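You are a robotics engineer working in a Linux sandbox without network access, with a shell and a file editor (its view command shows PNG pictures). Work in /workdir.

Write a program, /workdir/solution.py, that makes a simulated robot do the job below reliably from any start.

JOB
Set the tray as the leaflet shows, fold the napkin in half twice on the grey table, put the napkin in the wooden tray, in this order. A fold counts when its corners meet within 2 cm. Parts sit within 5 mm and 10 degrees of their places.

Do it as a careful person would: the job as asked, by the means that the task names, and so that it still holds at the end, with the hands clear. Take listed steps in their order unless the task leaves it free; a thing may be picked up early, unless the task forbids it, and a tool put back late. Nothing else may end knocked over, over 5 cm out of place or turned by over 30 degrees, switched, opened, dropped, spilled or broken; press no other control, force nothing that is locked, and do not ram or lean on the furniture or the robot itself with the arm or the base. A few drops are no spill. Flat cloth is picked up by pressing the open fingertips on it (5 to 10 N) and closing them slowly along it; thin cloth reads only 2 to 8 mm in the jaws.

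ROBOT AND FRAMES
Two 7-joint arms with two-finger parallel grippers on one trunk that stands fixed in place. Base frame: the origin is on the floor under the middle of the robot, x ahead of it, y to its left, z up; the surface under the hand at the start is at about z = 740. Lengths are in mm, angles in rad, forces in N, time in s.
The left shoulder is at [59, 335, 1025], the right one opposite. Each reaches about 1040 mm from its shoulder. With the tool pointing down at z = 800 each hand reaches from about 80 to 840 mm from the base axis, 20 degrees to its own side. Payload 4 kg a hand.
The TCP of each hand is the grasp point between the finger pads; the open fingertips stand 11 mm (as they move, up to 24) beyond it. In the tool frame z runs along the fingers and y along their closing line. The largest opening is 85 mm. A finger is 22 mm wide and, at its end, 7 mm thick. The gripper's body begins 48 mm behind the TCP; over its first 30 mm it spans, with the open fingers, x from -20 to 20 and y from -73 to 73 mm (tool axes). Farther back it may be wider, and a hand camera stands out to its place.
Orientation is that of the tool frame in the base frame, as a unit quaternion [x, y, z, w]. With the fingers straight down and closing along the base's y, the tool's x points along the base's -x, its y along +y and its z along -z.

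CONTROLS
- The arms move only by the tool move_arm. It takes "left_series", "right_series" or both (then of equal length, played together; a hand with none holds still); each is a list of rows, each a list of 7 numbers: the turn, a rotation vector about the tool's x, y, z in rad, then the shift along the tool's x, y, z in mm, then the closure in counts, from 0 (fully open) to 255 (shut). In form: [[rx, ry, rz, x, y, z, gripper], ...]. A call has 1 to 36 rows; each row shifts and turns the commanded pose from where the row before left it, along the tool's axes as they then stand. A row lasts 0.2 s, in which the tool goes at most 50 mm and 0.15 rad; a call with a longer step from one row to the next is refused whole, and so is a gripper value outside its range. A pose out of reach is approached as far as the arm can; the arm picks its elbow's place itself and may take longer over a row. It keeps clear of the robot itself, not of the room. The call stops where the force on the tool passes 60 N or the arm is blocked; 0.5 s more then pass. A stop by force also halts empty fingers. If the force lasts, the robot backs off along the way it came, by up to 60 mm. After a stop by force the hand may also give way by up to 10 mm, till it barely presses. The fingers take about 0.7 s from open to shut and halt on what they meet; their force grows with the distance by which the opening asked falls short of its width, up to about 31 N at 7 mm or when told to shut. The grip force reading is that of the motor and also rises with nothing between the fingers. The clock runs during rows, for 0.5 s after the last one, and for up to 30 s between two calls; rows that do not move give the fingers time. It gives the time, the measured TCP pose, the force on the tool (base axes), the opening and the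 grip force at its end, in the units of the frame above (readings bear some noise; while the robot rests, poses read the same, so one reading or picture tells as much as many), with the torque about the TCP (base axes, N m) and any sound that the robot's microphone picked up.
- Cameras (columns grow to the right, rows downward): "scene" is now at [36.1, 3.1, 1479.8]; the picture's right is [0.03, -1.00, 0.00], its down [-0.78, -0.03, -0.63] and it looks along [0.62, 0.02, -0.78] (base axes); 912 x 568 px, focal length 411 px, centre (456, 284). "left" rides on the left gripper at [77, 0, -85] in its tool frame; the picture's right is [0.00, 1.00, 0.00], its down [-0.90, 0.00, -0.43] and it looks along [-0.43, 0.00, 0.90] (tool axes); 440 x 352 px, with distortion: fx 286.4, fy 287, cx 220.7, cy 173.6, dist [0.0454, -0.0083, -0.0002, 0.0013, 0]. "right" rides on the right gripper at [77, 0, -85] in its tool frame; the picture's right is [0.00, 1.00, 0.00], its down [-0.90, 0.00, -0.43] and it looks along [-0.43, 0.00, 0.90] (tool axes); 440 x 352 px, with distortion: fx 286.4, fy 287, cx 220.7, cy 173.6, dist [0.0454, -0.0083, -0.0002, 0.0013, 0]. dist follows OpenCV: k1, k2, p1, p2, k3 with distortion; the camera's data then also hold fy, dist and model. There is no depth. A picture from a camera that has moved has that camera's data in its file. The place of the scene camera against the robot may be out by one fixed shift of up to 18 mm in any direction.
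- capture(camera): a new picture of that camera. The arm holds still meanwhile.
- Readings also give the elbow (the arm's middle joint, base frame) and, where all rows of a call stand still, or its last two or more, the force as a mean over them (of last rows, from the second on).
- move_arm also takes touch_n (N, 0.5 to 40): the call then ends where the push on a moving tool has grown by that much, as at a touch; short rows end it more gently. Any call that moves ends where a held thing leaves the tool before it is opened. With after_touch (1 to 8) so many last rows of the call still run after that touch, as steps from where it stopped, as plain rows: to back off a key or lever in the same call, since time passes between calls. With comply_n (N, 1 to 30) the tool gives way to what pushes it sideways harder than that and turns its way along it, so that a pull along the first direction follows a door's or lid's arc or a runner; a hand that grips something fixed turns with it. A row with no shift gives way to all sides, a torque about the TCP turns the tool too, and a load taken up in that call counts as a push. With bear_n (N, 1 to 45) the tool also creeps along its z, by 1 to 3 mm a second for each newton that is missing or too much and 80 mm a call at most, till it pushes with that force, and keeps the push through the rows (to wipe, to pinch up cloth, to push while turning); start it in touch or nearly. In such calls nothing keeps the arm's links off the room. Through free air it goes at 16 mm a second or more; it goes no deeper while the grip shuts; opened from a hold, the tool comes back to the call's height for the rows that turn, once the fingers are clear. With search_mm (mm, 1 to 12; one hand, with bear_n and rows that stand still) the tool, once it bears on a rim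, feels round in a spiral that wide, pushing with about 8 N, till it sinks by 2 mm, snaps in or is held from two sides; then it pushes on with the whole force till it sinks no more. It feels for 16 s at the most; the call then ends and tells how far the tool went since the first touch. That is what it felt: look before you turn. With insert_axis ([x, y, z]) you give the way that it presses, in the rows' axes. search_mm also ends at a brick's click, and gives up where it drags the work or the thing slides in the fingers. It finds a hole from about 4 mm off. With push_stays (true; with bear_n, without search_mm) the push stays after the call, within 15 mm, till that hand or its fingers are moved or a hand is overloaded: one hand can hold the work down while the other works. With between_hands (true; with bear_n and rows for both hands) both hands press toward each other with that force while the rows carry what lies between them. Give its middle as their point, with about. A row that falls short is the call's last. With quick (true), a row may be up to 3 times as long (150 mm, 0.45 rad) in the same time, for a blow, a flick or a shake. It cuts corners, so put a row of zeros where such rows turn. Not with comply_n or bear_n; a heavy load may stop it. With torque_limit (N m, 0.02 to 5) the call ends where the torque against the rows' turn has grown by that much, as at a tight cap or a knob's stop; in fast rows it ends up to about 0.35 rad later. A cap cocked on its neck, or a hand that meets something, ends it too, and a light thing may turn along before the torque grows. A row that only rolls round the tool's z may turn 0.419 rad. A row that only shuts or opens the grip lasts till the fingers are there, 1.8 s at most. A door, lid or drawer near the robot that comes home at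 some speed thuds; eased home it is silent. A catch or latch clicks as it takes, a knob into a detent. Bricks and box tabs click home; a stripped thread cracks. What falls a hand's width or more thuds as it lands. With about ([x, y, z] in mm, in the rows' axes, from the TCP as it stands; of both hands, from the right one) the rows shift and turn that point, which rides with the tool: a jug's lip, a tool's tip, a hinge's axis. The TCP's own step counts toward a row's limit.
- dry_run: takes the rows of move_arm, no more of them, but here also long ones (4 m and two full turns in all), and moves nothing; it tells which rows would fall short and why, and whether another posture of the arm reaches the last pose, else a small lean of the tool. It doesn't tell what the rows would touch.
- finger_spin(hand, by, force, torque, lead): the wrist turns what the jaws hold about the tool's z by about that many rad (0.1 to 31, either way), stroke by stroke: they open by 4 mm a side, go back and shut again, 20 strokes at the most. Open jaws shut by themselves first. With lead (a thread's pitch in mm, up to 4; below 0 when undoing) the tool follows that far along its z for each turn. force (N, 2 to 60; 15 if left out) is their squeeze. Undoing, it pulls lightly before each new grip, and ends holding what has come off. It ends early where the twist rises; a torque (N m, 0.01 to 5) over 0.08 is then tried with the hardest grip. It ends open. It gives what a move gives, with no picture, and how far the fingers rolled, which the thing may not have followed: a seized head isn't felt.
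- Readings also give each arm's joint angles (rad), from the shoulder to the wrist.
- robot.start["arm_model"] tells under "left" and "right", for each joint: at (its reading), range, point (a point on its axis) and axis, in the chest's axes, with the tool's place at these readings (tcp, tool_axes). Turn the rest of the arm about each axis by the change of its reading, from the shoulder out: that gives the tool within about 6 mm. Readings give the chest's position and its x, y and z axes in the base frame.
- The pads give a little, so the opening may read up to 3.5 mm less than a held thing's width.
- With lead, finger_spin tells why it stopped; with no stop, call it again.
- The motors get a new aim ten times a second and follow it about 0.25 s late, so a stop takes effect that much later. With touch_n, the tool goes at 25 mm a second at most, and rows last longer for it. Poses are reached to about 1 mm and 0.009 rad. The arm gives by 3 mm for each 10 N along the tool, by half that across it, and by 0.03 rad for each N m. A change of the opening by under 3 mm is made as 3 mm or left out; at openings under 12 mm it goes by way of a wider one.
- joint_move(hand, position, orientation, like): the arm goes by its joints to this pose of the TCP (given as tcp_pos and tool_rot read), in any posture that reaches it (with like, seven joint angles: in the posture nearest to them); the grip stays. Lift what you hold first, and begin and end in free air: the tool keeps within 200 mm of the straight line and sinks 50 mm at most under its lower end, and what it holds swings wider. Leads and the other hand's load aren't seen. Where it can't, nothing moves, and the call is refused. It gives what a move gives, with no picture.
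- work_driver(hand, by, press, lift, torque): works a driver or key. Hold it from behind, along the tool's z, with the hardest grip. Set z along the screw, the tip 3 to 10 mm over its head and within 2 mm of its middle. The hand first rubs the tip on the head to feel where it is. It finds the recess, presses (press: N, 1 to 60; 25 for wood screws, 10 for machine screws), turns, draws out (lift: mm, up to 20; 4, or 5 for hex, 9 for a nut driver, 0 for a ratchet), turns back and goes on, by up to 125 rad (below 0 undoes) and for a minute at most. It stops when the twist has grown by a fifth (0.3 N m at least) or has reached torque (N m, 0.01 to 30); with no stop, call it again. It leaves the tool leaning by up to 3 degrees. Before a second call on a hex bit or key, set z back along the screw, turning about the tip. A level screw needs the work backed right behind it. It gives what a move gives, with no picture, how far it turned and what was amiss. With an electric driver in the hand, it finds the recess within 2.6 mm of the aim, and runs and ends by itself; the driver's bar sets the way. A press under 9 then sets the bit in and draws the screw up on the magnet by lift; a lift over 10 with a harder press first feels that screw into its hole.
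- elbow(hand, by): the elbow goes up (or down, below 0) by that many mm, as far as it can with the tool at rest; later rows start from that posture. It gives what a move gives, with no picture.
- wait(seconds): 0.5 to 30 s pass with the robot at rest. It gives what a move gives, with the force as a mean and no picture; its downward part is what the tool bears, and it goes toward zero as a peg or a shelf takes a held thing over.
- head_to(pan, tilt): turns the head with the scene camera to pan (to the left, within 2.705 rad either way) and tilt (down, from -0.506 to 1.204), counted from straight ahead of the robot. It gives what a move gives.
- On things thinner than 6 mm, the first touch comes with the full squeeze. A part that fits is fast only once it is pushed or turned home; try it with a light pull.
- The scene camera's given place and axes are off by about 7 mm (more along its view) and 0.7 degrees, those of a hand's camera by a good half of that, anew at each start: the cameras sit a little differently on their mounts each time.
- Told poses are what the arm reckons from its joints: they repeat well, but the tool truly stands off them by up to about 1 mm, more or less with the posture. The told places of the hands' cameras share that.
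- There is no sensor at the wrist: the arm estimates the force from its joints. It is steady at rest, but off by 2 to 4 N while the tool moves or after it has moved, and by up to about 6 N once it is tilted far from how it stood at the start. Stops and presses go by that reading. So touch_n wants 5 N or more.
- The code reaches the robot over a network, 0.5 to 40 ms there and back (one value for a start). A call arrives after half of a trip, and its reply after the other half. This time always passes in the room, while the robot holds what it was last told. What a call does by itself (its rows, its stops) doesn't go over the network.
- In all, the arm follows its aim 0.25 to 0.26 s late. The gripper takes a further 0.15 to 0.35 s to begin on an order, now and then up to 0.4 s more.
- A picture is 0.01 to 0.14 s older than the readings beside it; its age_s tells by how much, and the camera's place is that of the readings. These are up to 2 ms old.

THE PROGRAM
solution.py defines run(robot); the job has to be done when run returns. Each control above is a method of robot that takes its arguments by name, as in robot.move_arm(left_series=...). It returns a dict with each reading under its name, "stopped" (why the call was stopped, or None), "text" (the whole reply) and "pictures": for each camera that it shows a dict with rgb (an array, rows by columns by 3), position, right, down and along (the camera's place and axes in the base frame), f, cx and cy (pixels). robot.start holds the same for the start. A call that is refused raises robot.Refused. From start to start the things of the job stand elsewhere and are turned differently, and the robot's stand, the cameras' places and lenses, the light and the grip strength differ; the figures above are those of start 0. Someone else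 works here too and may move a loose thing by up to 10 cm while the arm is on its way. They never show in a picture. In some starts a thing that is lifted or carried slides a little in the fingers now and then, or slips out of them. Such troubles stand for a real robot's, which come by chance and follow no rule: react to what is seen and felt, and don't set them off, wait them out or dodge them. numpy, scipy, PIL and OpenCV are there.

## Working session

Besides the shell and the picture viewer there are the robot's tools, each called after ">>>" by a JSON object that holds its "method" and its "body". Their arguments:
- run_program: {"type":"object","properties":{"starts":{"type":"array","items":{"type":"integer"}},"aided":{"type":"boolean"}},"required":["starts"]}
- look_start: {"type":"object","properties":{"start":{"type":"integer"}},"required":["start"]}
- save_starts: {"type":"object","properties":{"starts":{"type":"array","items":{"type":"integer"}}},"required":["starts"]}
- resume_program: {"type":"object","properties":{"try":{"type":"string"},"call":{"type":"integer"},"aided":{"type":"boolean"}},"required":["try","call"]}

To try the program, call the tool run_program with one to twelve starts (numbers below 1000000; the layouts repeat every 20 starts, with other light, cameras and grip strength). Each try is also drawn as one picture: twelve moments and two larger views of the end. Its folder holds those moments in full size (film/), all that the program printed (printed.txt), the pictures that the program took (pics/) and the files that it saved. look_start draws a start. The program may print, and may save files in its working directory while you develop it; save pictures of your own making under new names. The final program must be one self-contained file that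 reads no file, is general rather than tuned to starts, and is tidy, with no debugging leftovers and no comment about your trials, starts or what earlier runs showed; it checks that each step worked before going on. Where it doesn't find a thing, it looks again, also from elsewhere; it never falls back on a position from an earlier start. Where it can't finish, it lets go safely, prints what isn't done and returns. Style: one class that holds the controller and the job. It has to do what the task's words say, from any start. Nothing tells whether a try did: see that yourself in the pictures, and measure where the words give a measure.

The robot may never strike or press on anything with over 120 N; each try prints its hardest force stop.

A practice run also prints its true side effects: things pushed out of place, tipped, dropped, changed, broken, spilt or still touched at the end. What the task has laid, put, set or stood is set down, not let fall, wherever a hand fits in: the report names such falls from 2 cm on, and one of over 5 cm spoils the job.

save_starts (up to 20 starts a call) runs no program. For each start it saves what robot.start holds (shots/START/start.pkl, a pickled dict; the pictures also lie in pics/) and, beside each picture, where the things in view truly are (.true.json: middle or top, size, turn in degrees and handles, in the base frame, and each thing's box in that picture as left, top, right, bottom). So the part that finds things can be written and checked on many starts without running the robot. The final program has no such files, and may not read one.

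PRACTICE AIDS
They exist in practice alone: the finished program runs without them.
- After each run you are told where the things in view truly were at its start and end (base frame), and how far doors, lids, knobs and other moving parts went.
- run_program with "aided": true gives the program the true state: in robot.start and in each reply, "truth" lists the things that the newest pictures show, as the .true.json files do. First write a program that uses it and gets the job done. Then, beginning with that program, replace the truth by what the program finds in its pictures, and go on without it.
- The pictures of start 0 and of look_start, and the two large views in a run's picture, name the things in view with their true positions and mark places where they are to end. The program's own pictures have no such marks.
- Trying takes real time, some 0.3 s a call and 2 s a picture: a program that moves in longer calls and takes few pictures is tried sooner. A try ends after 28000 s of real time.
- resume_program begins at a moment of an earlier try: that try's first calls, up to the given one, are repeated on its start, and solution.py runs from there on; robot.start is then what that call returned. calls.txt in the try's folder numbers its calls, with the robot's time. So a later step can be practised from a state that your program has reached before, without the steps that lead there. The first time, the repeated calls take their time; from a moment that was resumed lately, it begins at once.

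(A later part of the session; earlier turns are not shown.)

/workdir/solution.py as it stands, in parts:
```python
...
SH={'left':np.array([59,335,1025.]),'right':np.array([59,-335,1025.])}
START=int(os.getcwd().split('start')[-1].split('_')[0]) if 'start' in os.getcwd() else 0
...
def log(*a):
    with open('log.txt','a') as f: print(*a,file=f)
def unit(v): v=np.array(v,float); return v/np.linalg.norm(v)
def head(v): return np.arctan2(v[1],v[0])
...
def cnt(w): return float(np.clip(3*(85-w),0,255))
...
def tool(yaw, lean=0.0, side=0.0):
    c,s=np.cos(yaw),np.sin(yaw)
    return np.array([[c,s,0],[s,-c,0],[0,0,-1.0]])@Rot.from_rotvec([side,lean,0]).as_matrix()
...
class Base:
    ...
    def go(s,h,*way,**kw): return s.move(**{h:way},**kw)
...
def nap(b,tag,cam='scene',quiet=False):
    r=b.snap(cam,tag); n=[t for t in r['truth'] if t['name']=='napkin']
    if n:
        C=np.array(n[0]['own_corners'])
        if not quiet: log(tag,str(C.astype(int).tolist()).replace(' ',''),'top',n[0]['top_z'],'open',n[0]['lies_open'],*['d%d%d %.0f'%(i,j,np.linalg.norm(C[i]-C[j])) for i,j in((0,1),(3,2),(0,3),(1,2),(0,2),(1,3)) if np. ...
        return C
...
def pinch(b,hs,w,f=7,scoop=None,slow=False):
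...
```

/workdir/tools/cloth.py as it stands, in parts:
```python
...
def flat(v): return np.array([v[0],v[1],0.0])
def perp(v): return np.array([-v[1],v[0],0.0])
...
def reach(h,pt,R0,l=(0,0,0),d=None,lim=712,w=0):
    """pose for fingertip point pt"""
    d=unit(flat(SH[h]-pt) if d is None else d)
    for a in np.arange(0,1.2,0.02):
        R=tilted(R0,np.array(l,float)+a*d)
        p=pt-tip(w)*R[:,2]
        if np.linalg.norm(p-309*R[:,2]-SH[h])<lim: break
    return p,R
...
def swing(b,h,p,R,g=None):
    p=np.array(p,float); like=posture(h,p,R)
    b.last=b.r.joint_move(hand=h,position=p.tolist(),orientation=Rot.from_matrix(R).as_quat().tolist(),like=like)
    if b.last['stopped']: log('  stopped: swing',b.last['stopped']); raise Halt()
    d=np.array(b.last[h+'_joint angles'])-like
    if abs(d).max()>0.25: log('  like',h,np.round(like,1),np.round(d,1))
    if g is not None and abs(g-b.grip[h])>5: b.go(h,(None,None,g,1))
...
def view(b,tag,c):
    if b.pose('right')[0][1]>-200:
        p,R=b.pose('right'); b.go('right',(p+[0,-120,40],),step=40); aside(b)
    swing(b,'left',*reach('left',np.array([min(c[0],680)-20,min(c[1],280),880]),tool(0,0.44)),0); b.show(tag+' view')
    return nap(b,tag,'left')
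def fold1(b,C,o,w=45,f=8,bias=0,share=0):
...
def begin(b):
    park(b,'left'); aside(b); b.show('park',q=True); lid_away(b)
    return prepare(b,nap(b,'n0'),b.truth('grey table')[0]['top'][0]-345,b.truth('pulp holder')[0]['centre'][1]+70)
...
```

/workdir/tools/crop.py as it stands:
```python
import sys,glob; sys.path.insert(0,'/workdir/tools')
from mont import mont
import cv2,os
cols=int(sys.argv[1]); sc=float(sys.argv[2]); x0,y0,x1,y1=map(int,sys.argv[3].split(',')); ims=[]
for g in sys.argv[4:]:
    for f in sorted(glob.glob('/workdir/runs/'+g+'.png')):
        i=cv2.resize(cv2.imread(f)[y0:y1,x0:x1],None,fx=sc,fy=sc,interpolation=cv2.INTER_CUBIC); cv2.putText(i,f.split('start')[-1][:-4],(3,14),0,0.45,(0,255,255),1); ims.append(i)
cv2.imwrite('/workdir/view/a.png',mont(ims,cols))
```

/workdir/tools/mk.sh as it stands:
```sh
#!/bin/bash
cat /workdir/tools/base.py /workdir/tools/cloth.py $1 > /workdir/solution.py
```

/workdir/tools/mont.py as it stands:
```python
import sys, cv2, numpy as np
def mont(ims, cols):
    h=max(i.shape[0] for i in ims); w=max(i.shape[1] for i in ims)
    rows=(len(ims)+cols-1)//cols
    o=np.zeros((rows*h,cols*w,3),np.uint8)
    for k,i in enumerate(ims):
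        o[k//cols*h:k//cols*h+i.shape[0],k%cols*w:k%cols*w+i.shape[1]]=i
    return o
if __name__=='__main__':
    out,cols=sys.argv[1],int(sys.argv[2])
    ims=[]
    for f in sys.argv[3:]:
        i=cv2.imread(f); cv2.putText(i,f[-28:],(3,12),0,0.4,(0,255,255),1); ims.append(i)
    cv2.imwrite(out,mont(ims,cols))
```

View /workdir/view/a.png

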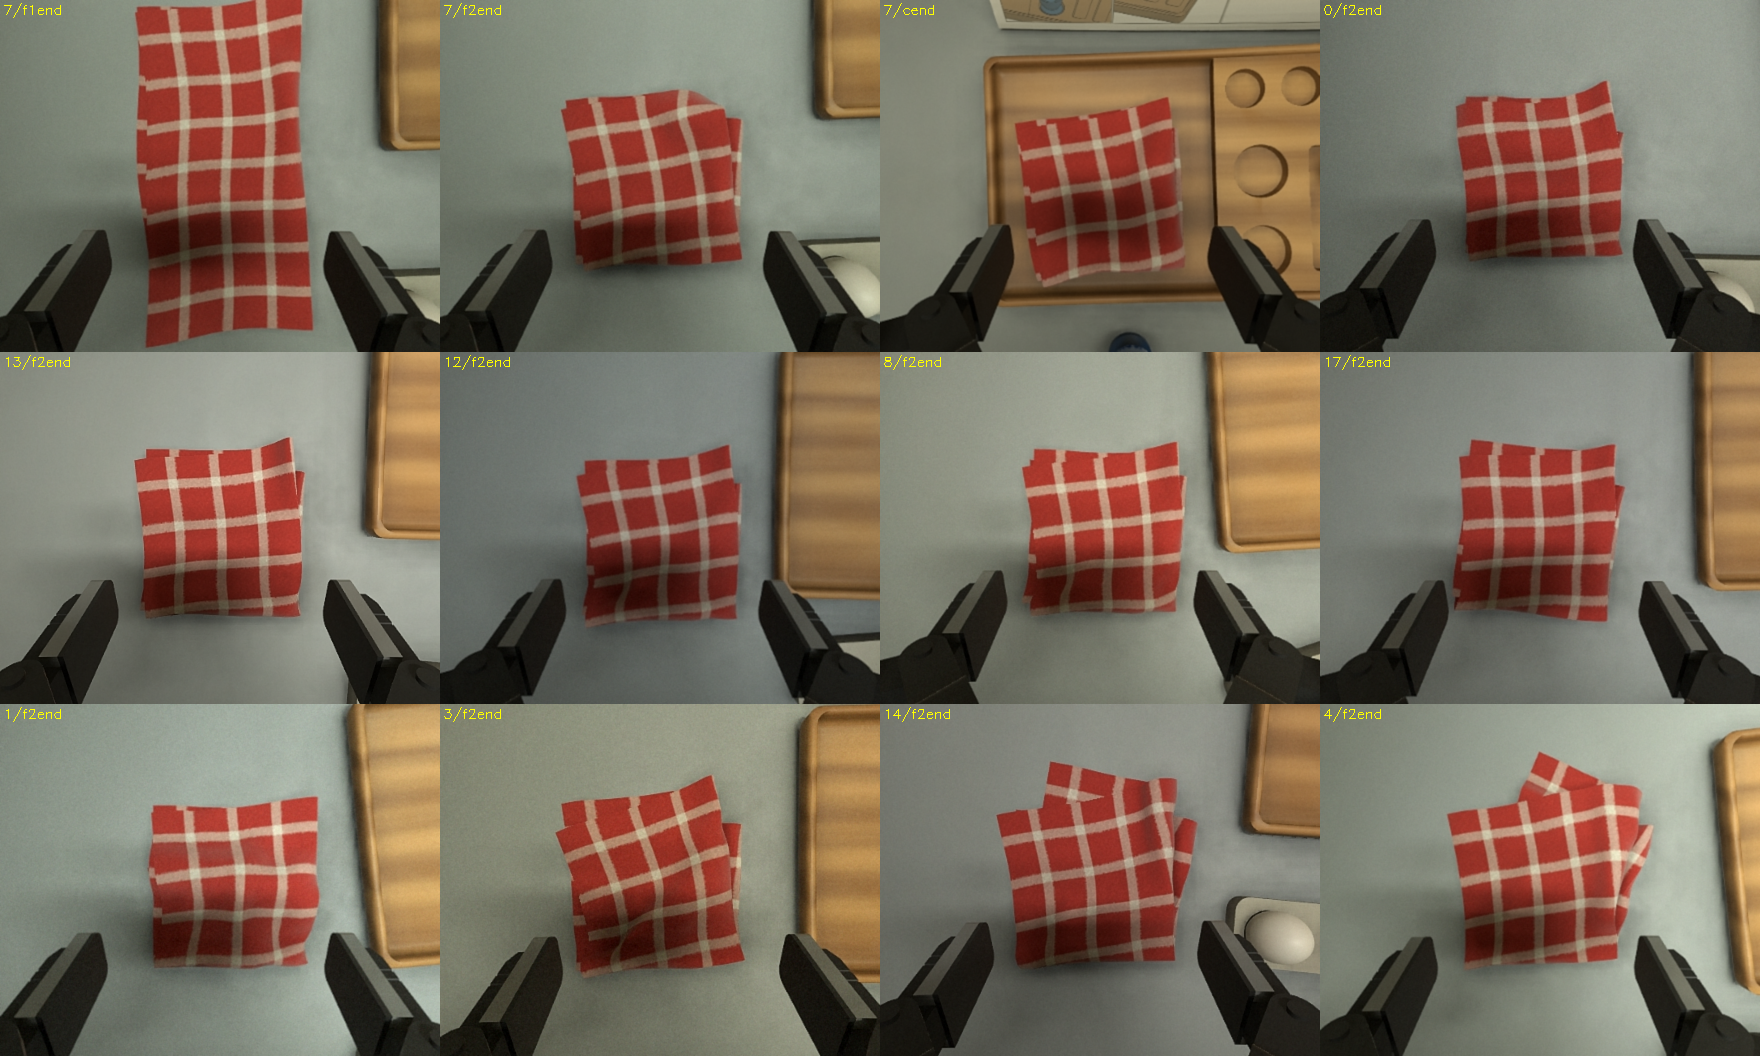

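View /workdir/runs/017_start7/film.png

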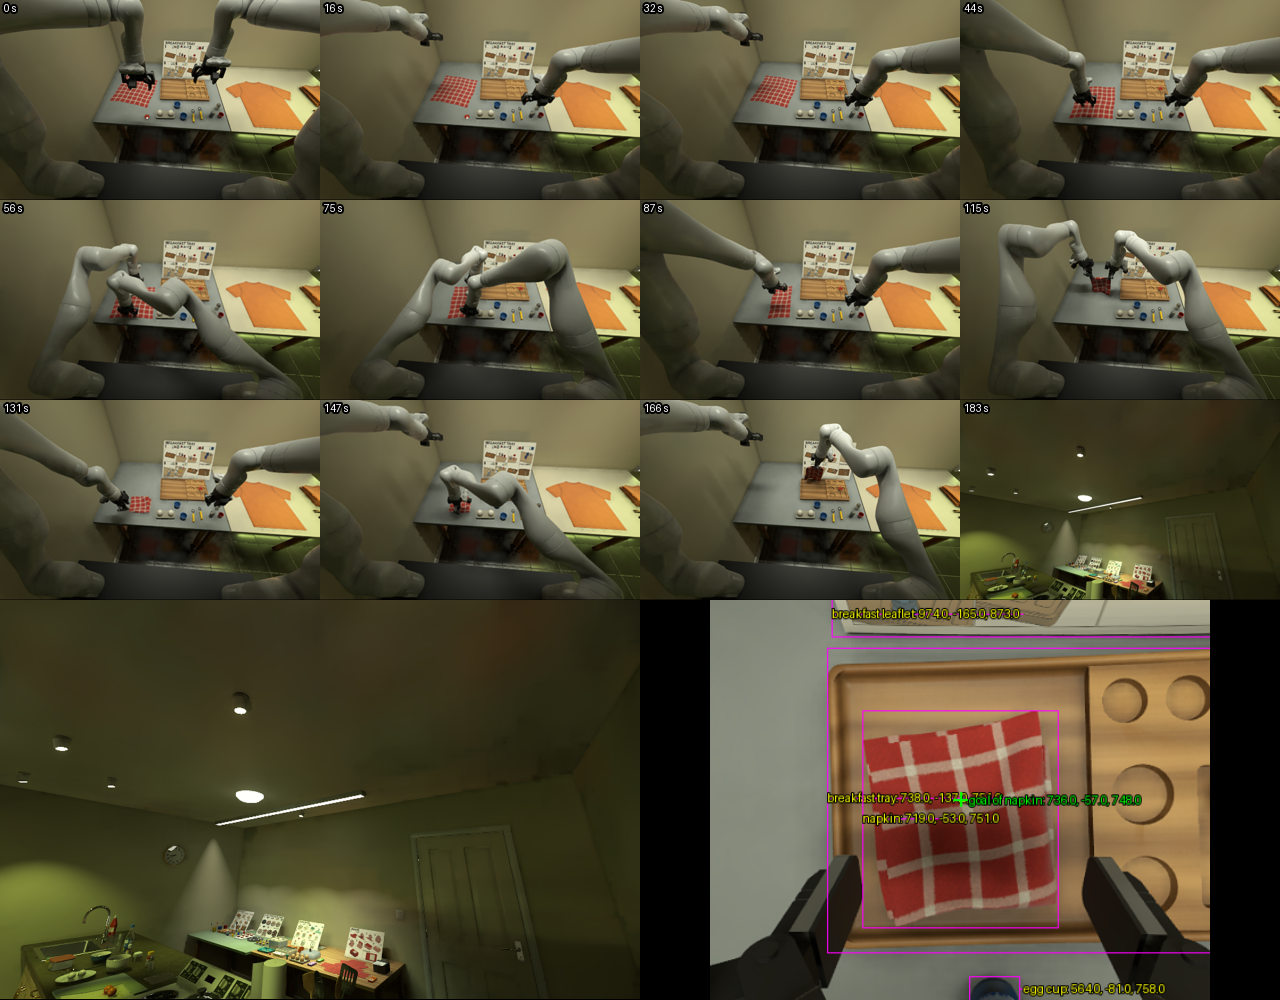

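```bash
cd /workdir; cat >> tools/cloth.py <<'EOF'

def rel(C,o):
    C=C[o]; return ' '.join('%d,%d'%tuple(x[:2]) for x in (C-C[0])[1:])+' M%d'%max(np.linalg.norm(a-c) for a in C for c in C)
def hang1(b,tag,o,m,d,H,back,end,w=45,f=8,h='left',flip=False,lean=0.25,**kw):
    R0=tool(head(-perp(d))+(np.pi if flip else 0)); ax=flat(R0[:,0]); p,R=reach(h,m+Z*7,R0,d=ax*np.sign(ax@(SH[h]-m)),w=w)
    swing(b,h,p+Z*100,R); b.go(h,(p+Z*30,None,cnt(w)),(p,),(None,None,None,1)); pinch(b,[h],w,f,**kw); wd=b.last[h+'_gripper_width']
    pt=lambda s,z,a:reach(h,m+d*s+Z*z,R0,d*a)
    b.go(h,*([pt(0,30,0),pt(0,H+25,0)] if tag=='f2' else [pt(-20,30,0),pt(-90,H+5,0)]),pt(-back,H+25,0),(None,None,None,3),step=15)
    Ch=nap(b,tag+'up',quiet=True); wd2=b.last[h+'_gripper_width']
    b.go(h,*[pt(*x) for x in [(20-back,H,0),(70-back,H-35,0),(end-20,22,lean),(end,8,lean)]],step=12)
    b.go(h,(None,None,cnt(30),1)); b.go(h,pt(end+20,50,lean),pt(end+20,90,lean),step=20)
    C=view(b,tag+'end',m+d*(end-60))
    if Ch is not None:
        K=Ch[o]; hs=' '.join('%d,%d'%(x[2],x[1]) for x in (K-K[0])[1:])
    else: hs='?'
    log('RES',tag,'w%.0f/%.0f'%(wd,wd2),'hang',hs,'->',rel(C,o))
    return C
EOF
cat > exp/e12.py <<'EOF'
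S=[0,1,3,4,6,7,8,11,12,13,14,17]
def main(b):
    k=S.index(START%20); ins=[50,75,100][k%3]; w=[45,55][k//3%2]; log('PAR',ins,w)
    C,o=begin(b)
    C=fold1(b,C,o); log('RES f1',rel(C,o))
    K=C[o]; near=(K[0]+K[3])/2; far=(K[1]+K[2])/2; u=unit(flat(near-far)); v=-perp(u); m=flat(near+far)/2+TZ*Z-v*ins
    C=hang1(b,'f2',o,m,u,152-w/2,95,92,w=w,f=9)
    for t in 'ab':
        if np.ptp(C,axis=0).max()>70: break
        m=flat(C.mean(0))+TZ*Z+u*(148+6-22.5)-v*74
        C=hang1(b,t,o,m,u,123,170,-30)
EOF
cat > tools/rs.sh <<'EOF'
#!/bin/bash
for d in /workdir/runs/$1_*; do echo "$(grep -h PAR $d/log.txt | cut -c5-) s${d##*start} $(grep -hE 'RES|stopped|Error|SHORT' $d/log.txt | sed 's/RES/|/' | cut -c1-${2:-110} | tr '\n' ' ') $(grep -h Error $d/printed.txt | tail -1)"; done | sort
EOF
chmod +x tools/rs.sh; tools/mk.sh exp/e12.py; python3 -c "import ast;ast.parse(open('solution.py').read())"
```

```text
(no output)
```

>>> {"method": "run_program", "body": {"starts": [0,1,3,4,6,7,8,11,12,13,14,17], "aided": true}}

```text
start 0: the program ran to its end; ended at 123 s after 43 calls; force stops 0; side effects: none; picture: runs/018_start0/film.png
truly, at the start (base frame, mm): breakfast tray middle [717.0, -252.0, 751.0], turned 100.0 degrees; egg cup middle [463.0, -140.0, 758.0], turned 90.0 degrees; boiled egg middle [499.0, 12.0, 772.0], turned 90.0 degrees; egg cup middle [531.0, -153.0, 758.0], turned 90.0 degrees; boiled egg middle [499.0, -62.0, 772.0], turned 90.0 degrees; egg spoon middle [493.0, -227.0, 748.0], turned -84.0 degrees; egg spoon middle [472.0, -289.0, 748.0], turned 102.0 degrees; salt pot middle [469.0, -373.0, 768.0], turned -24.0 degrees; pepper pot middle [415.0, -359.0, 768.0], turned 13.0 degrees; mustard pot middle [536.0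, -370.0, 757.0], turned -4.0 degrees; mustard lid middle [480.0, 159.0, 754.0], turned 70.0 degrees; napkin middle [710.0, 268.0, 740.0], its own corners [[528.0, 395.0, 741.0], [582.0, 97.0, 741.0], [882.0, 146.0, 741.0], [827.0, 444.0, 741.0]], 100% lying open; grey table top [747.0, 34.0, 740.0], turned 90.0 degrees; wooden tray top [731.0, -330.0, 748.0], turned 100.0 degrees; pulp holder middle [499.0, -25.0, 749.0], turned 90.0 degrees
truly, at the end (base frame, mm): breakfast tray middle [717.0, -252.0, 751.0], turned 100.0 degrees; egg cup middle [463.0, -140.0, 758.0], turned 90.0 degrees; boiled egg middle [499.0, 12.0, 772.0], turned 90.0 degrees; egg cup middle [531.0, -153.0, 758.0], turned 90.0 degrees; boiled egg middle [499.0, -62.0, 772.0], turned 90.0 degrees; egg spoon middle [493.0, -227.0, 748.0], turned -84.0 degrees; egg spoon middle [472.0, -289.0, 748.0], turned 102.0 degrees; salt pot middle [469.0, -373.0, 768.0], turned -24.0 degrees; pepper pot middle [415.0, -359.0, 768.0], turned 13.0 degrees; mustard pot middle [536.0, -370.0, 757.0], turned -4.0 degrees; napkin middle [622.0, 182.0, 750.0], its own corners [[660.0, 266.0, 741.0], [511.0, 195.0, 741.0], [748.0, 252.0, 741.0], [666.0, 246.0, 744.0]], 28% lying open; grey table top [747.0, 34.0, 740.0], turned 90.0 degrees; pulp holder middle [499.0, -25.0, 749.0], turned 90.0 degrees

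start 1: the program ran to its end; ended at 140 s after 45 calls; force stops 0; side effects: none; picture: runs/018_start1/film.png
truly, at the start (base frame, mm): breakfast tray middle [617.0, -150.0, 751.0], turned -84.0 degrees; egg cup middle [313.0, -157.0, 758.0], turned -179.0 degrees; boiled egg middle [379.0, 13.0, 772.0], turned 82.0 degrees; egg cup middle [415.0, -150.0, 758.0], turned -52.0 degrees; boiled egg middle [375.0, 215.0, 768.0], turned -179.0 degrees; egg spoon middle [311.0, -405.0, 748.0], turned 0.0 degrees; egg spoon middle [369.0, -254.0, 748.0], turned 91.0 degrees; salt pot middle [442.0, -372.0, 768.0], turned -102.0 degrees; pepper pot middle [362.0, -354.0, 768.0], turned 79.0 degrees; mustard pot middle [426.0, -319.0, 757.0], turned 95.0 degrees; mustard lid middle [357.0, 143.0, 754.0], turned -23.0 degrees; napkin middle [594.0, 258.0, 740.0], its own corners [[428.0, 405.0, 741.0], [447.0, 103.0, 741.0], [750.0, 117.0, 741.0], [731.0, 419.0, 741.0]], 100% lying open; grey table top [647.0, 34.0, 740.0], turned 90.0 degrees; wooden tray top [608.0, -70.0, 748.0], turned -84.0 degrees; pulp holder middle [374.0, -24.0, 749.0], turned 82.0 degrees; breakfast leaflet middle [876.0, -166.0, 873.0], turned -90.0 degrees
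truly, at the end (base frame, mm): breakfast tray middle [617.0, -150.0, 751.0], turned -84.0 degrees; egg cup middle [313.0, -157.0, 758.0], turned -179.0 degrees; egg cup middle [415.0, -150.0, 758.0], turned -52.0 degrees; egg spoon middle [311.0, -405.0, 748.0], turned 0.0 degrees; egg spoon middle [369.0, -254.0, 748.0], turned 91.0 degrees; salt pot middle [442.0, -372.0, 768.0], turned -102.0 degrees; pepper pot middle [362.0, -354.0, 768.0], turned 79.0 degrees; mustard pot middle [426.0, -319.0, 757.0], turned 95.0 degrees; napkin middle [563.0, 151.0, 746.0], its own corners [[636.0, 230.0, 741.0], [645.0, 192.0, 744.0], [654.0, 149.0, 751.0], [639.0, 220.0, 741.0]], 29% lying open; grey table top [647.0, 34.0, 740.0], turned 90.0 degrees; pulp holder middle [374.0, -24.0, 749.0], turned 82.0 degrees

start 3: the program ran to its end; ended at 130 s after 45 calls; force stops 0; side effects: none; picture: runs/018_start3/film.png
truly, at the start (base frame, mm): breakfast tray middle [603.0, -129.0, 751.0], turned -91.0 degrees; egg cup middle [537.0, -404.0, 758.0], turned 169.0 degrees; boiled egg middle [355.0, 156.0, 768.0], turned 179.0 degrees; egg cup middle [406.0, -152.0, 758.0], turned 102.0 degrees; boiled egg middle [369.0, -68.0, 772.0], turned 92.0 degrees; egg spoon middle [354.0, -217.0, 748.0], turned 82.0 degrees; egg spoon middle [395.0, -264.0, 748.0], turned -88.0 degrees; salt pot middle [369.0, -375.0, 768.0], turned -112.0 degrees; pepper pot middle [370.0, -316.0, 768.0], turned -131.0 degrees; mustard pot middle [435.0, -346.0, 757.0], turned -53.0 degrees; mustard lid middle [302.0, 87.0, 754.0], turned -159.0 degrees; napkin middle [601.0, 273.0, 740.0], its own corners [[424.0, 407.0, 741.0], [466.0, 108.0, 741.0], [768.0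, 144.0, 741.0], [726.0, 444.0, 741.0]], 100% lying open; grey table top [647.0, 34.0, 740.0], turned 90.0 degrees; wooden tray top [604.0, -49.0, 748.0], turned -91.0 degrees; pulp holder middle [368.0, -31.0, 749.0], turned 92.0 degrees; breakfast leaflet middle [853.0, -160.0, 873.0], turned -87.0 degrees
truly, at the end (base frame, mm): breakfast tray middle [602.0, -143.0, 751.0], turned -91.0 degrees; egg cup middle [537.0, -404.0, 758.0], turned 169.0 degrees; boiled egg middle [604.0, -200.0, 780.0], turned 121.0 degrees; egg cup middle [406.0, -152.0, 758.0], turned 102.0 degrees; boiled egg middle [369.0, -68.0, 772.0], turned 92.0 degrees; egg spoon middle [354.0, -217.0, 748.0], turned 82.0 degrees; egg spoon middle [395.0, -264.0, 748.0], turned -88.0 degrees; salt pot middle [369.0, -375.0, 768.0], turned -112.0 degrees; pepper pot middle [370.0, -316.0, 768.0], turned -131.0 degrees; mustard pot middle [435.0, -346.0, 757.0], turned -53.0 degrees; mustard lid middle [597.0, -277.0, 772.0], turned 135.0 degrees; napkin middle [572.0, 161.0, 746.0], its own corners [[587.0, 234.0, 741.0], [638.0, 228.0, 741.0], [673.0, 201.0, 741.0], [638.0, 241.0, 741.0]], 29% lying open; grey table top [647.0, 34.0, 740.0], turned 90.0 degrees; pulp holder middle [368.0, -31.0, 749.0], turned 92.0 degrees

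start 4: the program ran to its end; ended at 187 s after 67 calls; force stops 0; side effects: none; picture: runs/018_start4/film.png
truly, at the start (base frame, mm): breakfast tray middle [572.0, -165.0, 751.0], turned -84.0 degrees; egg cup middle [310.0, -127.0, 758.0], turned 23.0 degrees; boiled egg middle [369.0, 46.0, 772.0], turned 89.0 degrees; egg cup middle [399.0, -145.0, 758.0], turned 91.0 degrees; boiled egg middle [289.0, 62.0, 768.0], turned -154.0 degrees; egg spoon middle [369.0, -223.0, 748.0], turned -90.0 degrees; egg spoon middle [355.0, -280.0, 748.0], turned -89.0 degrees; salt pot middle [351.0, -337.0, 768.0], turned 45.0 degrees; pepper pot middle [273.0, -414.0, 768.0], turned 68.0 degrees; mustard pot middle [371.0, -397.0, 757.0], turned 17.0 degrees; mustard lid middle [305.0, 192.0, 754.0], turned 4.0 degrees; napkin middle [570.0, 256.0, 740.0], its own corners [[405.0, 405.0, 741.0], [421.0, 103.0, 741.0], [725.0, 113.0, 741.0], [709.0, 415.0, 741.0]], 100% lying open; grey table top [597.0, 34.0, 740.0], turned 90.0 degrees; wooden tray top [564.0, -86.0, 748.0], turned -84.0 degrees; pulp holder middle [368.0, 9.0, 749.0], turned 89.0 degrees; breakfast leaflet middle [828.0, -180.0, 873.0], turned -91.0 degrees
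truly, at the end (base frame, mm): breakfast tray middle [572.0, -165.0, 751.0], turned -84.0 degrees; egg cup middle [310.0, -127.0, 758.0], turned 23.0 degrees; egg cup middle [399.0, -145.0, 758.0], turned 91.0 degrees; egg spoon middle [369.0, -223.0, 748.0], turned -90.0 degrees; egg spoon middle [355.0, -280.0, 748.0], turned -89.0 degrees; salt pot middle [351.0, -337.0, 768.0], turned 45.0 degrees; mustard pot middle [371.0, -397.0, 757.0], turned 17.0 degrees; mustard lid middle [586.0, -298.0, 772.0], turned -61.0 degrees; napkin middle [545.0, 194.0, 752.0], its own corners [[589.0, 285.0, 741.0], [590.0, 243.0, 741.0], [593.0, 238.0, 741.0], [604.0, 272.0, 747.0]], 25% lying open; grey table top [597.0, 34.0, 740.0], turned 90.0 degrees; wooden tray top [564.0, -86.0, 748.0], turned -84.0 degrees; pulp holder middle [368.0, 9.0, 749.0], turned 89.0 degrees

start 6: the program ran to its end; ended at 153 s after 55 calls; force stops 0; side effects: none; picture: runs/018_start6/film.png
truly, at the start (base frame, mm): breakfast tray middle [580.0, -93.0, 751.0], turned 93.0 degrees; egg cup middle [398.0, -15.0, 758.0], turned 114.0 degrees; boiled egg middle [313.0, 108.0, 772.0], turned 85.0 degrees; egg cup middle [374.0, -98.0, 758.0], turned 99.0 degrees; boiled egg middle [306.0, 34.0, 772.0], turned 85.0 degrees; egg spoon middle [320.0, -165.0, 748.0], turned -84.0 degrees; egg spoon middle [323.0, -381.0, 748.0], turned 171.0 degrees; salt pot middle [334.0, -277.0, 768.0], turned -170.0 degrees; pepper pot middle [419.0, -211.0, 768.0], turned -90.0 degrees; mustard pot middle [393.0, -312.0, 757.0], turned 60.0 degrees; mustard lid middle [308.0, 180.0, 754.0], turned -77.0 degrees; napkin middle [512.0, 347.0, 740.0], its own corners [[354.0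, 503.0, 741.0], [357.0, 200.0, 741.0], [661.0, 197.0, 741.0], [658.0, 500.0, 741.0]], 100% lying open; grey table top [597.0, 84.0, 740.0], turned 90.0 degrees; wooden tray top [584.0, -173.0, 748.0], turned 93.0 degrees; breakfast leaflet middle [827.0, -98.0, 873.0], turned -92.0 degrees; pulp holder middle [310.0, 71.0, 749.0], turned 85.0 degrees
truly, at the end (base frame, mm): breakfast tray middle [580.0, -93.0, 751.0], turned 93.0 degrees; egg cup middle [398.0, -15.0, 758.0], turned 114.0 degrees; boiled egg middle [313.0, 108.0, 772.0], turned 85.0 degrees; egg cup middle [374.0, -98.0, 758.0], turned 99.0 degrees; egg spoon middle [320.0, -165.0, 748.0], turned -84.0 degrees; egg spoon middle [323.0, -381.0, 748.0], turned 171.0 degrees; salt pot middle [334.0, -277.0, 768.0], turned -170.0 degrees; pepper pot middle [419.0, -211.0, 768.0], turned -90.0 degrees; mustard pot middle [393.0, -312.0, 757.0], turned 60.0 degrees; napkin middle [480.0, 247.0, 751.0], its own corners [[541.0, 348.0, 741.0], [571.0, 277.0, 741.0], [581.0, 212.0, 741.0], [547.0, 280.0, 756.0]], 31% lying open; grey table top [597.0, 84.0, 740.0], turned 90.0 degrees; wooden tray top [584.0, -173.0, 748.0], turned 93.0 degrees; pulp holder middle [310.0, 71.0, 749.0], turned 85.0 degrees

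start 7: the program ran to its end; ended at 124 s after 43 calls; force stops 0; side effects: none; picture: runs/018_start7/film.png
truly, at the start (base frame, mm): breakfast tray middle [738.0, -137.0, 751.0], turned -88.0 degrees; egg cup middle [564.0, -81.0, 758.0], turned 61.0 degrees; boiled egg middle [480.0, 39.0, 772.0], turned 93.0 degrees; egg cup middle [471.0, -121.0, 758.0], turned 69.0 degrees; boiled egg middle [484.0, -35.0, 772.0], turned 93.0 degrees; egg spoon middle [493.0, -193.0, 748.0], turned -94.0 degrees; egg spoon middle [516.0, -247.0, 748.0], turned -89.0 degrees; salt pot middle [565.0, -369.0, 768.0], turned -133.0 degrees; pepper pot middle [497.0, -316.0, 768.0], turned 82.0 degrees; mustard pot middle [500.0, -376.0, 757.0], turned -2.0 degrees; mustard lid middle [459.0, 127.0, 754.0], turned -15.0 degrees; napkin middle [716.0, 256.0, 740.0], its own corners [[586.0, 436.0, 741.0], [538.0, 137.0, 741.0], [838.0, 84.0, 741.0], [885.0, 382.0, 741.0]], 100% lying open; grey table top [747.0, 34.0, 740.0], turned 90.0 degrees; wooden tray top [736.0, -57.0, 748.0], turned -88.0 degrees; pulp holder middle [482.0, 2.0, 749.0], turned 93.0 degrees
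truly, at the end (base frame, mm): breakfast tray middle [738.0, -137.0, 751.0], turned -88.0 degrees; egg cup middle [564.0, -81.0, 758.0], turned 61.0 degrees; boiled egg middle [480.0, 39.0, 772.0], turned 93.0 degrees; egg cup middle [471.0, -121.0, 758.0], turned 69.0 degrees; boiled egg middle [484.0, -35.0, 772.0], turned 93.0 degrees; egg spoon middle [493.0, -193.0, 748.0], turned -94.0 degrees; egg spoon middle [516.0, -247.0, 748.0], turned -89.0 degrees; salt pot middle [565.0, -369.0, 768.0], turned -133.0 degrees; pepper pot middle [497.0, -316.0, 768.0], turned 82.0 degrees; mustard pot middle [500.0, -376.0, 757.0], turned -2.0 degrees; napkin middle [573.0, 163.0, 749.0], its own corners [[606.0, 282.0, 741.0], [550.0, 188.0, 741.0], [693.0, 141.0, 741.0], [648.0, 232.0, 741.0]], 35% lying open; pulp holder middle [482.0, 2.0, 749.0], turned 93.0 degrees

start 8: the program ran to its end; ended at 176 s after 67 calls; force stops 0; side effects: none; picture: runs/018_start8/film.png
truly, at the start (base frame, mm): breakfast tray middle [635.0, -83.0, 751.0], turned -87.0 degrees; egg cup middle [359.0, -103.0, 758.0], turned 90.0 degrees; boiled egg middle [372.0, 47.0, 772.0], turned 110.0 degrees; egg cup middle [437.0, -108.0, 758.0], turned 85.0 degrees; boiled egg middle [397.0, -23.0, 772.0], turned 110.0 degrees; egg spoon middle [410.0, -165.0, 748.0], turned -93.0 degrees; egg spoon middle [346.0, -247.0, 748.0], turned 22.0 degrees; salt pot middle [433.0, -264.0, 768.0], turned 97.0 degrees; pepper pot middle [520.0, -342.0, 768.0], turned -120.0 degrees; mustard pot middle [360.0, -338.0, 757.0], turned -166.0 degrees; mustard lid middle [342.0, 256.0, 754.0], turned -36.0 degrees; napkin middle [562.0, 340.0, 740.0], its own corners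 [[389.0, 479.0, 741.0], [422.0, 179.0, 741.0], [725.0, 207.0, 741.0], [691.0, 507.0, 741.0]], 100% lying open; grey table top [647.0, 84.0, 740.0], turned 90.0 degrees; wooden tray top [630.0, -3.0, 748.0], turned -87.0 degrees; pulp holder middle [385.0, 12.0, 749.0], turned 110.0 degrees; breakfast leaflet middle [876.0, -116.0, 873.0], turned -90.0 degrees
truly, at the end (base frame, mm): breakfast tray middle [636.0, -95.0, 751.0], turned -86.0 degrees; egg cup middle [359.0, -103.0, 758.0], turned 90.0 degrees; egg cup middle [437.0, -108.0, 758.0], turned 85.0 degrees; boiled egg middle [397.0, -23.0, 772.0], turned 110.0 degrees; egg spoon middle [410.0, -165.0, 748.0], turned -93.0 degrees; egg spoon middle [346.0, -247.0, 748.0], turned 22.0 degrees; salt pot middle [433.0, -264.0, 768.0], turned 97.0 degrees; pepper pot middle [520.0, -342.0, 768.0], turned -120.0 degrees; mustard pot middle [360.0, -338.0, 757.0], turned -166.0 degrees; napkin middle [555.0, 209.0, 754.0], its own corners [[599.0, 304.0, 741.0], [622.0, 216.0, 740.0], [647.0, 249.0, 741.0], [608.0, 204.0, 763.0]], 26% lying open; grey table top [647.0, 84.0, 740.0], turned 90.0 degrees; pulp holder middle [385.0, 12.0, 749.0], turned 110.0 degrees

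start 11: the program ran to its end; ended at 196 s after 67 calls; force stops 0; side effects: none; picture: runs/018_start11/film.png
truly, at the start (base frame, mm): breakfast tray middle [612.0, -140.0, 751.0], turned -97.0 degrees; egg cup middle [347.0, -126.0, 758.0], turned 89.0 degrees; boiled egg middle [404.0, 36.0, 772.0], turned 81.0 degrees; egg cup middle [426.0, -120.0, 758.0], turned 74.0 degrees; boiled egg middle [392.0, -37.0, 772.0], turned 81.0 degrees; egg spoon middle [368.0, -216.0, 748.0], turned -96.0 degrees; egg spoon middle [399.0, -262.0, 748.0], turned -92.0 degrees; salt pot middle [415.0, -378.0, 768.0], turned -39.0 degrees; pepper pot middle [329.0, -402.0, 768.0], turned 175.0 degrees; mustard pot middle [341.0, -324.0, 757.0], turned -32.0 degrees; mustard lid middle [350.0, 147.0, 754.0], turned -135.0 degrees; napkin middle [577.0, 242.0, 740.0], its own corners [[417.0, 396.0, 741.0], [424.0, 94.0, 741.0], [727.0, 94.0, 741.0], [721.0, 397.0, 741.0]], 100% lying open; grey table top [647.0, 34.0, 740.0], turned 90.0 degrees; wooden tray top [621.0, -60.0, 748.0], turned -97.0 degrees; pulp holder middle [398.0, 0.0, 749.0], turned 81.0 degrees; breakfast leaflet middle [870.0, -178.0, 873.0], turned -90.0 degrees
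truly, at the end (base frame, mm): breakfast tray middle [612.0, -140.0, 751.0], turned -97.0 degrees; egg cup middle [347.0, -126.0, 758.0], turned 89.0 degrees; egg cup middle [426.0, -120.0, 758.0], turned 74.0 degrees; boiled egg middle [392.0, -37.0, 772.0], turned 81.0 degrees; egg spoon middle [368.0, -216.0, 748.0], turned -96.0 degrees; egg spoon middle [399.0, -262.0, 748.0], turned -92.0 degrees; salt pot middle [415.0, -378.0, 768.0], turned -39.0 degrees; pepper pot middle [329.0, -402.0, 768.0], turned 175.0 degrees; mustard lid middle [594.0, -274.0, 772.0], turned 166.0 degrees; napkin middle [567.0, 182.0, 746.0], its own corners [[642.0, 244.0, 741.0], [631.0, 255.0, 743.0], [666.0, 223.0, 743.0], [653.0, 228.0, 741.0]], 28% lying open; grey table top [647.0, 34.0, 740.0], turned 90.0 degrees; pulp holder middle [398.0, 0.0, 749.0], turned 81.0 degrees

start 12: the program ran to its end; ended at 203 s after 69 calls; force stops 0; side effects: none; picture: runs/018_start12/film.png
truly, at the start (base frame, mm): breakfast tray middle [616.0, -148.0, 751.0], turned -91.0 degrees; egg cup middle [341.0, -107.0, 758.0], turned 84.0 degrees; boiled egg middle [366.0, 189.0, 768.0], turned 38.0 degrees; egg cup middle [444.0, -159.0, 758.0], turned 91.0 degrees; boiled egg middle [440.0, -83.0, 772.0], turned 96.0 degrees; egg spoon middle [404.0, -214.0, 748.0], turned -88.0 degrees; egg spoon middle [410.0, -295.0, 748.0], turned -116.0 degrees; salt pot middle [348.0, -380.0, 768.0], turned -77.0 degrees; pepper pot middle [404.0, -379.0, 768.0], turned -15.0 degrees; mustard pot middle [536.0, -391.0, 757.0], turned 106.0 degrees; mustard lid middle [374.0, 94.0, 754.0], turned 9.0 degrees; napkin middle [592.0, 283.0, 740.0], its own corners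 [[413.0, 415.0, 741.0], [460.0, 116.0, 741.0], [761.0, 157.0, 741.0], [714.0, 456.0, 741.0]], 100% lying open; grey table top [647.0, 34.0, 740.0], turned 90.0 degrees; wooden tray top [618.0, -68.0, 748.0], turned -91.0 degrees; pulp holder middle [436.0, -46.0, 749.0], turned 96.0 degrees; breakfast leaflet middle [883.0, -157.0, 873.0], turned -90.0 degrees
truly, at the end (base frame, mm): breakfast tray middle [616.0, -158.0, 751.0], turned -91.0 degrees; egg cup middle [341.0, -107.0, 758.0], turned 84.0 degrees; egg cup middle [444.0, -159.0, 758.0], turned 91.0 degrees; boiled egg middle [440.0, -83.0, 772.0], turned 96.0 degrees; egg spoon middle [404.0, -214.0, 748.0], turned -88.0 degrees; egg spoon middle [410.0, -295.0, 748.0], turned -116.0 degrees; salt pot middle [348.0, -380.0, 768.0], turned -77.0 degrees; pepper pot middle [404.0, -379.0, 768.0], turned -15.0 degrees; mustard pot middle [536.0, -391.0, 757.0], turned 106.0 degrees; napkin middle [609.0, 137.0, 744.0], its own corners [[669.0, 223.0, 741.0], [669.0, 219.0, 742.0], [711.0, 186.0, 741.0], [667.0, 212.0, 743.0]], 29% lying open; grey table top [647.0, 34.0, 740.0], turned 90.0 degrees; pulp holder middle [436.0, -46.0, 749.0], turned 96.0 degrees; breakfast leaflet middle [883.0, -157.0, 873.0], turned -90.0 degrees

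start 13: the program ran to its end; ended at 184 s after 67 calls; force stops 0; side effects: none; picture: runs/018_start13/film.png
truly, at the start (base frame, mm): breakfast tray middle [659.0, -137.0, 751.0], turned -92.0 degrees; egg cup middle [403.0, -153.0, 758.0], turned 93.0 degrees; boiled egg middle [409.0, 40.0, 772.0], turned 85.0 degrees; egg cup middle [490.0, -140.0, 758.0], turned 89.0 degrees; boiled egg middle [403.0, -33.0, 772.0], turned 85.0 degrees; egg spoon middle [460.0, -214.0, 748.0], turned -100.0 degrees; egg spoon middle [458.0, -293.0, 748.0], turned -97.0 degrees; salt pot middle [453.0, -369.0, 768.0], turned -73.0 degrees; pepper pot middle [386.0, -405.0, 768.0], turned -19.0 degrees; mustard pot middle [603.0, -385.0, 757.0], turned -42.0 degrees; mustard lid middle [401.0, 203.0, 754.0], turned -108.0 degrees; napkin middle [605.0, 246.0, 740.0], its own corners [[455.0, 410.0, 741.0], [442.0, 108.0, 741.0], [745.0, 89.0, 741.0], [758.0, 391.0, 741.0]], 100% lying open; grey table top [697.0, 34.0, 740.0], turned 90.0 degrees; wooden tray top [661.0, -57.0, 748.0], turned -92.0 degrees; pulp holder middle [406.0, 3.0, 749.0], turned 85.0 degrees
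truly, at the end (base frame, mm): breakfast tray middle [659.0, -137.0, 751.0], turned -92.0 degrees; egg cup middle [403.0, -153.0, 758.0], turned 93.0 degrees; egg cup middle [490.0, -140.0, 758.0], turned 89.0 degrees; boiled egg middle [403.0, -33.0, 772.0], turned 85.0 degrees; egg spoon middle [460.0, -214.0, 748.0], turned -100.0 degrees; egg spoon middle [458.0, -293.0, 748.0], turned -97.0 degrees; salt pot middle [453.0, -369.0, 768.0], turned -73.0 degrees; pepper pot middle [386.0, -405.0, 768.0], turned -19.0 degrees; mustard pot middle [603.0, -385.0, 757.0], turned -42.0 degrees; napkin middle [599.0, 180.0, 746.0], its own corners [[679.0, 262.0, 741.0], [678.0, 242.0, 742.0], [677.0, 216.0, 741.0], [684.0, 192.0, 743.0]], 28% lying open; grey table top [697.0, 34.0, 740.0], turned 90.0 degrees; pulp holder middle [406.0, 3.0, 749.0], turned 85.0 degrees

start 14: the program ran to its end; ended at 119 s after 43 calls; force stops 0; side effects: none; picture: runs/018_start14/film.png
truly, at the start (base frame, mm): breakfast tray middle [710.0, -151.0, 751.0], turned -94.0 degrees; egg cup middle [421.0, -44.0, 758.0], turned 157.0 degrees; boiled egg middle [521.0, 31.0, 772.0], turned 84.0 degrees; egg cup middle [506.0, -146.0, 758.0], turned 106.0 degrees; boiled egg middle [513.0, -42.0, 772.0], turned 84.0 degrees; egg spoon middle [471.0, -210.0, 748.0], turned -97.0 degrees; egg spoon middle [495.0, -265.0, 748.0], turned -88.0 degrees; salt pot middle [434.0, -386.0, 768.0], turned 130.0 degrees; pepper pot middle [460.0, -316.0, 768.0], turned 122.0 degrees; mustard pot middle [519.0, -330.0, 757.0], turned 90.0 degrees; mustard lid middle [477.0, 215.0, 754.0], turned -40.0 degrees; napkin middle [686.0, 256.0, 740.0], its own corners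 [[531.0, 415.0, 741.0], [528.0, 112.0, 741.0], [832.0, 104.0, 741.0], [835.0, 406.0, 741.0]], 100% lying open; grey table top [747.0, 34.0, 740.0], turned 90.0 degrees; wooden tray top [716.0, -71.0, 748.0], turned -94.0 degrees; pulp holder middle [517.0, -5.0, 749.0], turned 84.0 degrees
truly, at the end (base frame, mm): breakfast tray middle [710.0, -151.0, 751.0], turned -94.0 degrees; egg cup middle [421.0, -44.0, 758.0], turned 157.0 degrees; boiled egg middle [521.0, 31.0, 772.0], turned 84.0 degrees; egg cup middle [506.0, -146.0, 758.0], turned 106.0 degrees; boiled egg middle [513.0, -42.0, 772.0], turned 84.0 degrees; egg spoon middle [471.0, -210.0, 748.0], turned -97.0 degrees; egg spoon middle [495.0, -265.0, 748.0], turned -88.0 degrees; salt pot middle [434.0, -386.0, 768.0], turned 130.0 degrees; pepper pot middle [460.0, -316.0, 768.0], turned 122.0 degrees; mustard pot middle [519.0, -330.0, 757.0], turned 90.0 degrees; napkin middle [581.0, 174.0, 751.0], its own corners [[642.0, 242.0, 741.0], [577.0, 234.0, 741.0], [664.0, 176.0, 741.0], [649.0, 246.0, 741.0]], 26% lying open; pulp holder middle [517.0, -5.0, 749.0], turned 84.0 degrees

start 17: the program ran to its end; ended at 191 s after 67 calls; force stops 0; side effects: none; picture: runs/018_start17/film.png
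truly, at the start (base frame, mm): breakfast tray middle [722.0, -145.0, 751.0], turned -88.0 degrees; egg cup middle [541.0, -78.0, 758.0], turned 63.0 degrees; boiled egg middle [456.0, 61.0, 772.0], turned 94.0 degrees; egg cup middle [485.0, -376.0, 758.0], turned -67.0 degrees; boiled egg middle [460.0, -91.0, 768.0], turned -125.0 degrees; egg spoon middle [511.0, -180.0, 748.0], turned -95.0 degrees; egg spoon middle [528.0, -271.0, 748.0], turned -102.0 degrees; salt pot middle [555.0, -339.0, 768.0], turned 70.0 degrees; pepper pot middle [441.0, -313.0, 768.0], turned 86.0 degrees; mustard pot middle [671.0, -387.0, 757.0], turned 81.0 degrees; mustard lid middle [459.0, 150.0, 754.0], turned -66.0 degrees; napkin middle [691.0, 238.0, 740.0], its own corners [[545.0, 406.0, 741.0], [525.0, 104.0, 741.0], [828.0, 78.0, 741.0], [848.0, 379.0, 741.0]], 100% lying open; grey table top [747.0, 34.0, 740.0], turned 90.0 degrees; wooden tray top [719.0, -65.0, 748.0], turned -88.0 degrees; pulp holder middle [458.0, 24.0, 749.0], turned 94.0 degrees
truly, at the end (base frame, mm): breakfast tray middle [722.0, -145.0, 751.0], turned -88.0 degrees; egg cup middle [541.0, -78.0, 758.0], turned 63.0 degrees; egg cup middle [485.0, -376.0, 758.0], turned -67.0 degrees; boiled egg middle [460.0, -91.0, 768.0], turned -125.0 degrees; egg spoon middle [511.0, -180.0, 748.0], turned -95.0 degrees; egg spoon middle [528.0, -271.0, 748.0], turned -102.0 degrees; salt pot middle [555.0, -339.0, 768.0], turned 70.0 degrees; pepper pot middle [441.0, -313.0, 768.0], turned 86.0 degrees; napkin middle [689.0, 176.0, 748.0], its own corners [[782.0, 235.0, 741.0], [760.0, 241.0, 742.0], [789.0, 193.0, 741.0], [774.0, 212.0, 741.0]], 25% lying open; grey table top [747.0, 34.0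, 740.0], turned 90.0 degrees; pulp holder middle [458.0, 24.0, 749.0], turned 94.0 degrees
```

```bash
cd /workdir; tools/rs.sh 018; python3 tools/crop.py 6 0.7 0,0,440,352 '018_*/f2end'
```

```text
100 45 s12 | f1 301,18 295,23 -9,5 M310 | f2 w2/2 hang -17,-17 -4,3 -11,-17 -> 43,-21 14,-2 -8,6 M57 | a w4/2 hang -23,-33 2,-8 -9,-2 -> 43,-32 -1,-4 -2,4 M57 | b w4/2 hang -21,-34 3,-11 -6,2 -> 42,-33 -2,-7 0,4 M55  
100 45 s3 | f1 299,15 293,20 -10,3 M309 | f2 w4/2 hang -6,-34 0,6 -6,4 -> 35,-27 0,13 -51,6 M92  
100 55 s17 | f1 300,-30 292,-22 -10,5 M311 | f2 w3/3 hang -3,-44 -4,-25 4,3 -> 31,-44 12,-17 -24,17 M82 | a w5/4 hang -29,-39 -5,-20 -29,-9 -> 29,-39 11,-18 19,-9 M48 | b w4/4 hang -26,-49 -9,-34 -29,-6 -> 29,-48 14,-29 22,-6 M56  
100 55 s7 | f1 300,18 296,21 -8,4 M308 | f2 w11/10 hang 0,10 0,47 1,48 -> 143,-47 98,44 56,94 M165  
50 45 s0 | f1 303,4 295,10 -10,4 M313 | f2 w5/2 hang 0,47 15,31 15,56 -> 237,57 155,51 149,71 M243  
50 45 s8 | f1 300,12 294,16 -10,5 M310 | f2 w2/2 hang -6,9 2,-13 20,32 -> 6,23 5,-15 -33,38 M65 | a w7/2 hang 5,21 12,-8 23,27 -> 2,29 -9,-12 -36,43 M61 | b w2/2 hang 0,40 35,-26 10,62 -> 25,33 -14,-12 -23,88 M102  
50 55 s13 | f1 300,4 295,8 -9,5 M309 | f2 w4/4 hang -23,-16 -23,-13 0,13 -> 7,-15 26,-11 -7,16 M42 | a w3/3 hang -25,-29 -25,-52 3,18 -> 7,-19 25,-40 -10,25 M73 | b w5/2 hang -6,-37 -2,-59 -6,6 -> -1,-26 6,-50 1,20 M70  
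50 55 s4 | f1 297,7 293,11 -11,5 M308 | f2 w4/2 hang -27,-14 1,-8 -5,9 -> -2,-15 -3,1 -6,14 M29 | a w4/2 hang 0,-7 12,8 3,25 -> 4,-5 15,28 2,39 M44 | b w1/1 hang 0,-5 8,32 0,42 -> 3,-5 14,29 -1,42 M47  
75 45 s1 | f1 299,10 293,14 -11,5 M310 | f2 w8/7 hang -3,-22 17,9 8,18 -> 9,-43 -6,28 -9,38 M83  
75 45 s11 | f1 300,2 295,8 -9,5 M309 | f2 w4/4 hang -17,-29 -17,-52 -3,4 -> 35,-27 25,-45 -4,13 M64 | a w7/6 hang -30,-29 -16,-27 -34,-11 -> 35,-30 20,-28 11,0 M46 | b w6/6 hang -30,-33 -17,-29 -36,-18 -> 35,-32 22,-27 11,-11 M47  
75 55 s14 | f1 299,15 294,19 -10,5 M309 | f2 w9/9 hang 0,-30 8,-12 7,20 -> 87,-58 72,12 65,8 M104  
75 55 s6 | f1 299,8 295,11 -9,5 M308 | f2 w8/2 hang -8,-30 -3,-20 11,8 -> 35,-30 10,-16 -22,28 M81 | a w2/2 hang 0,-62 21,-21 0,24 -> 10,-65 -24,3 -30,71 M141  
```

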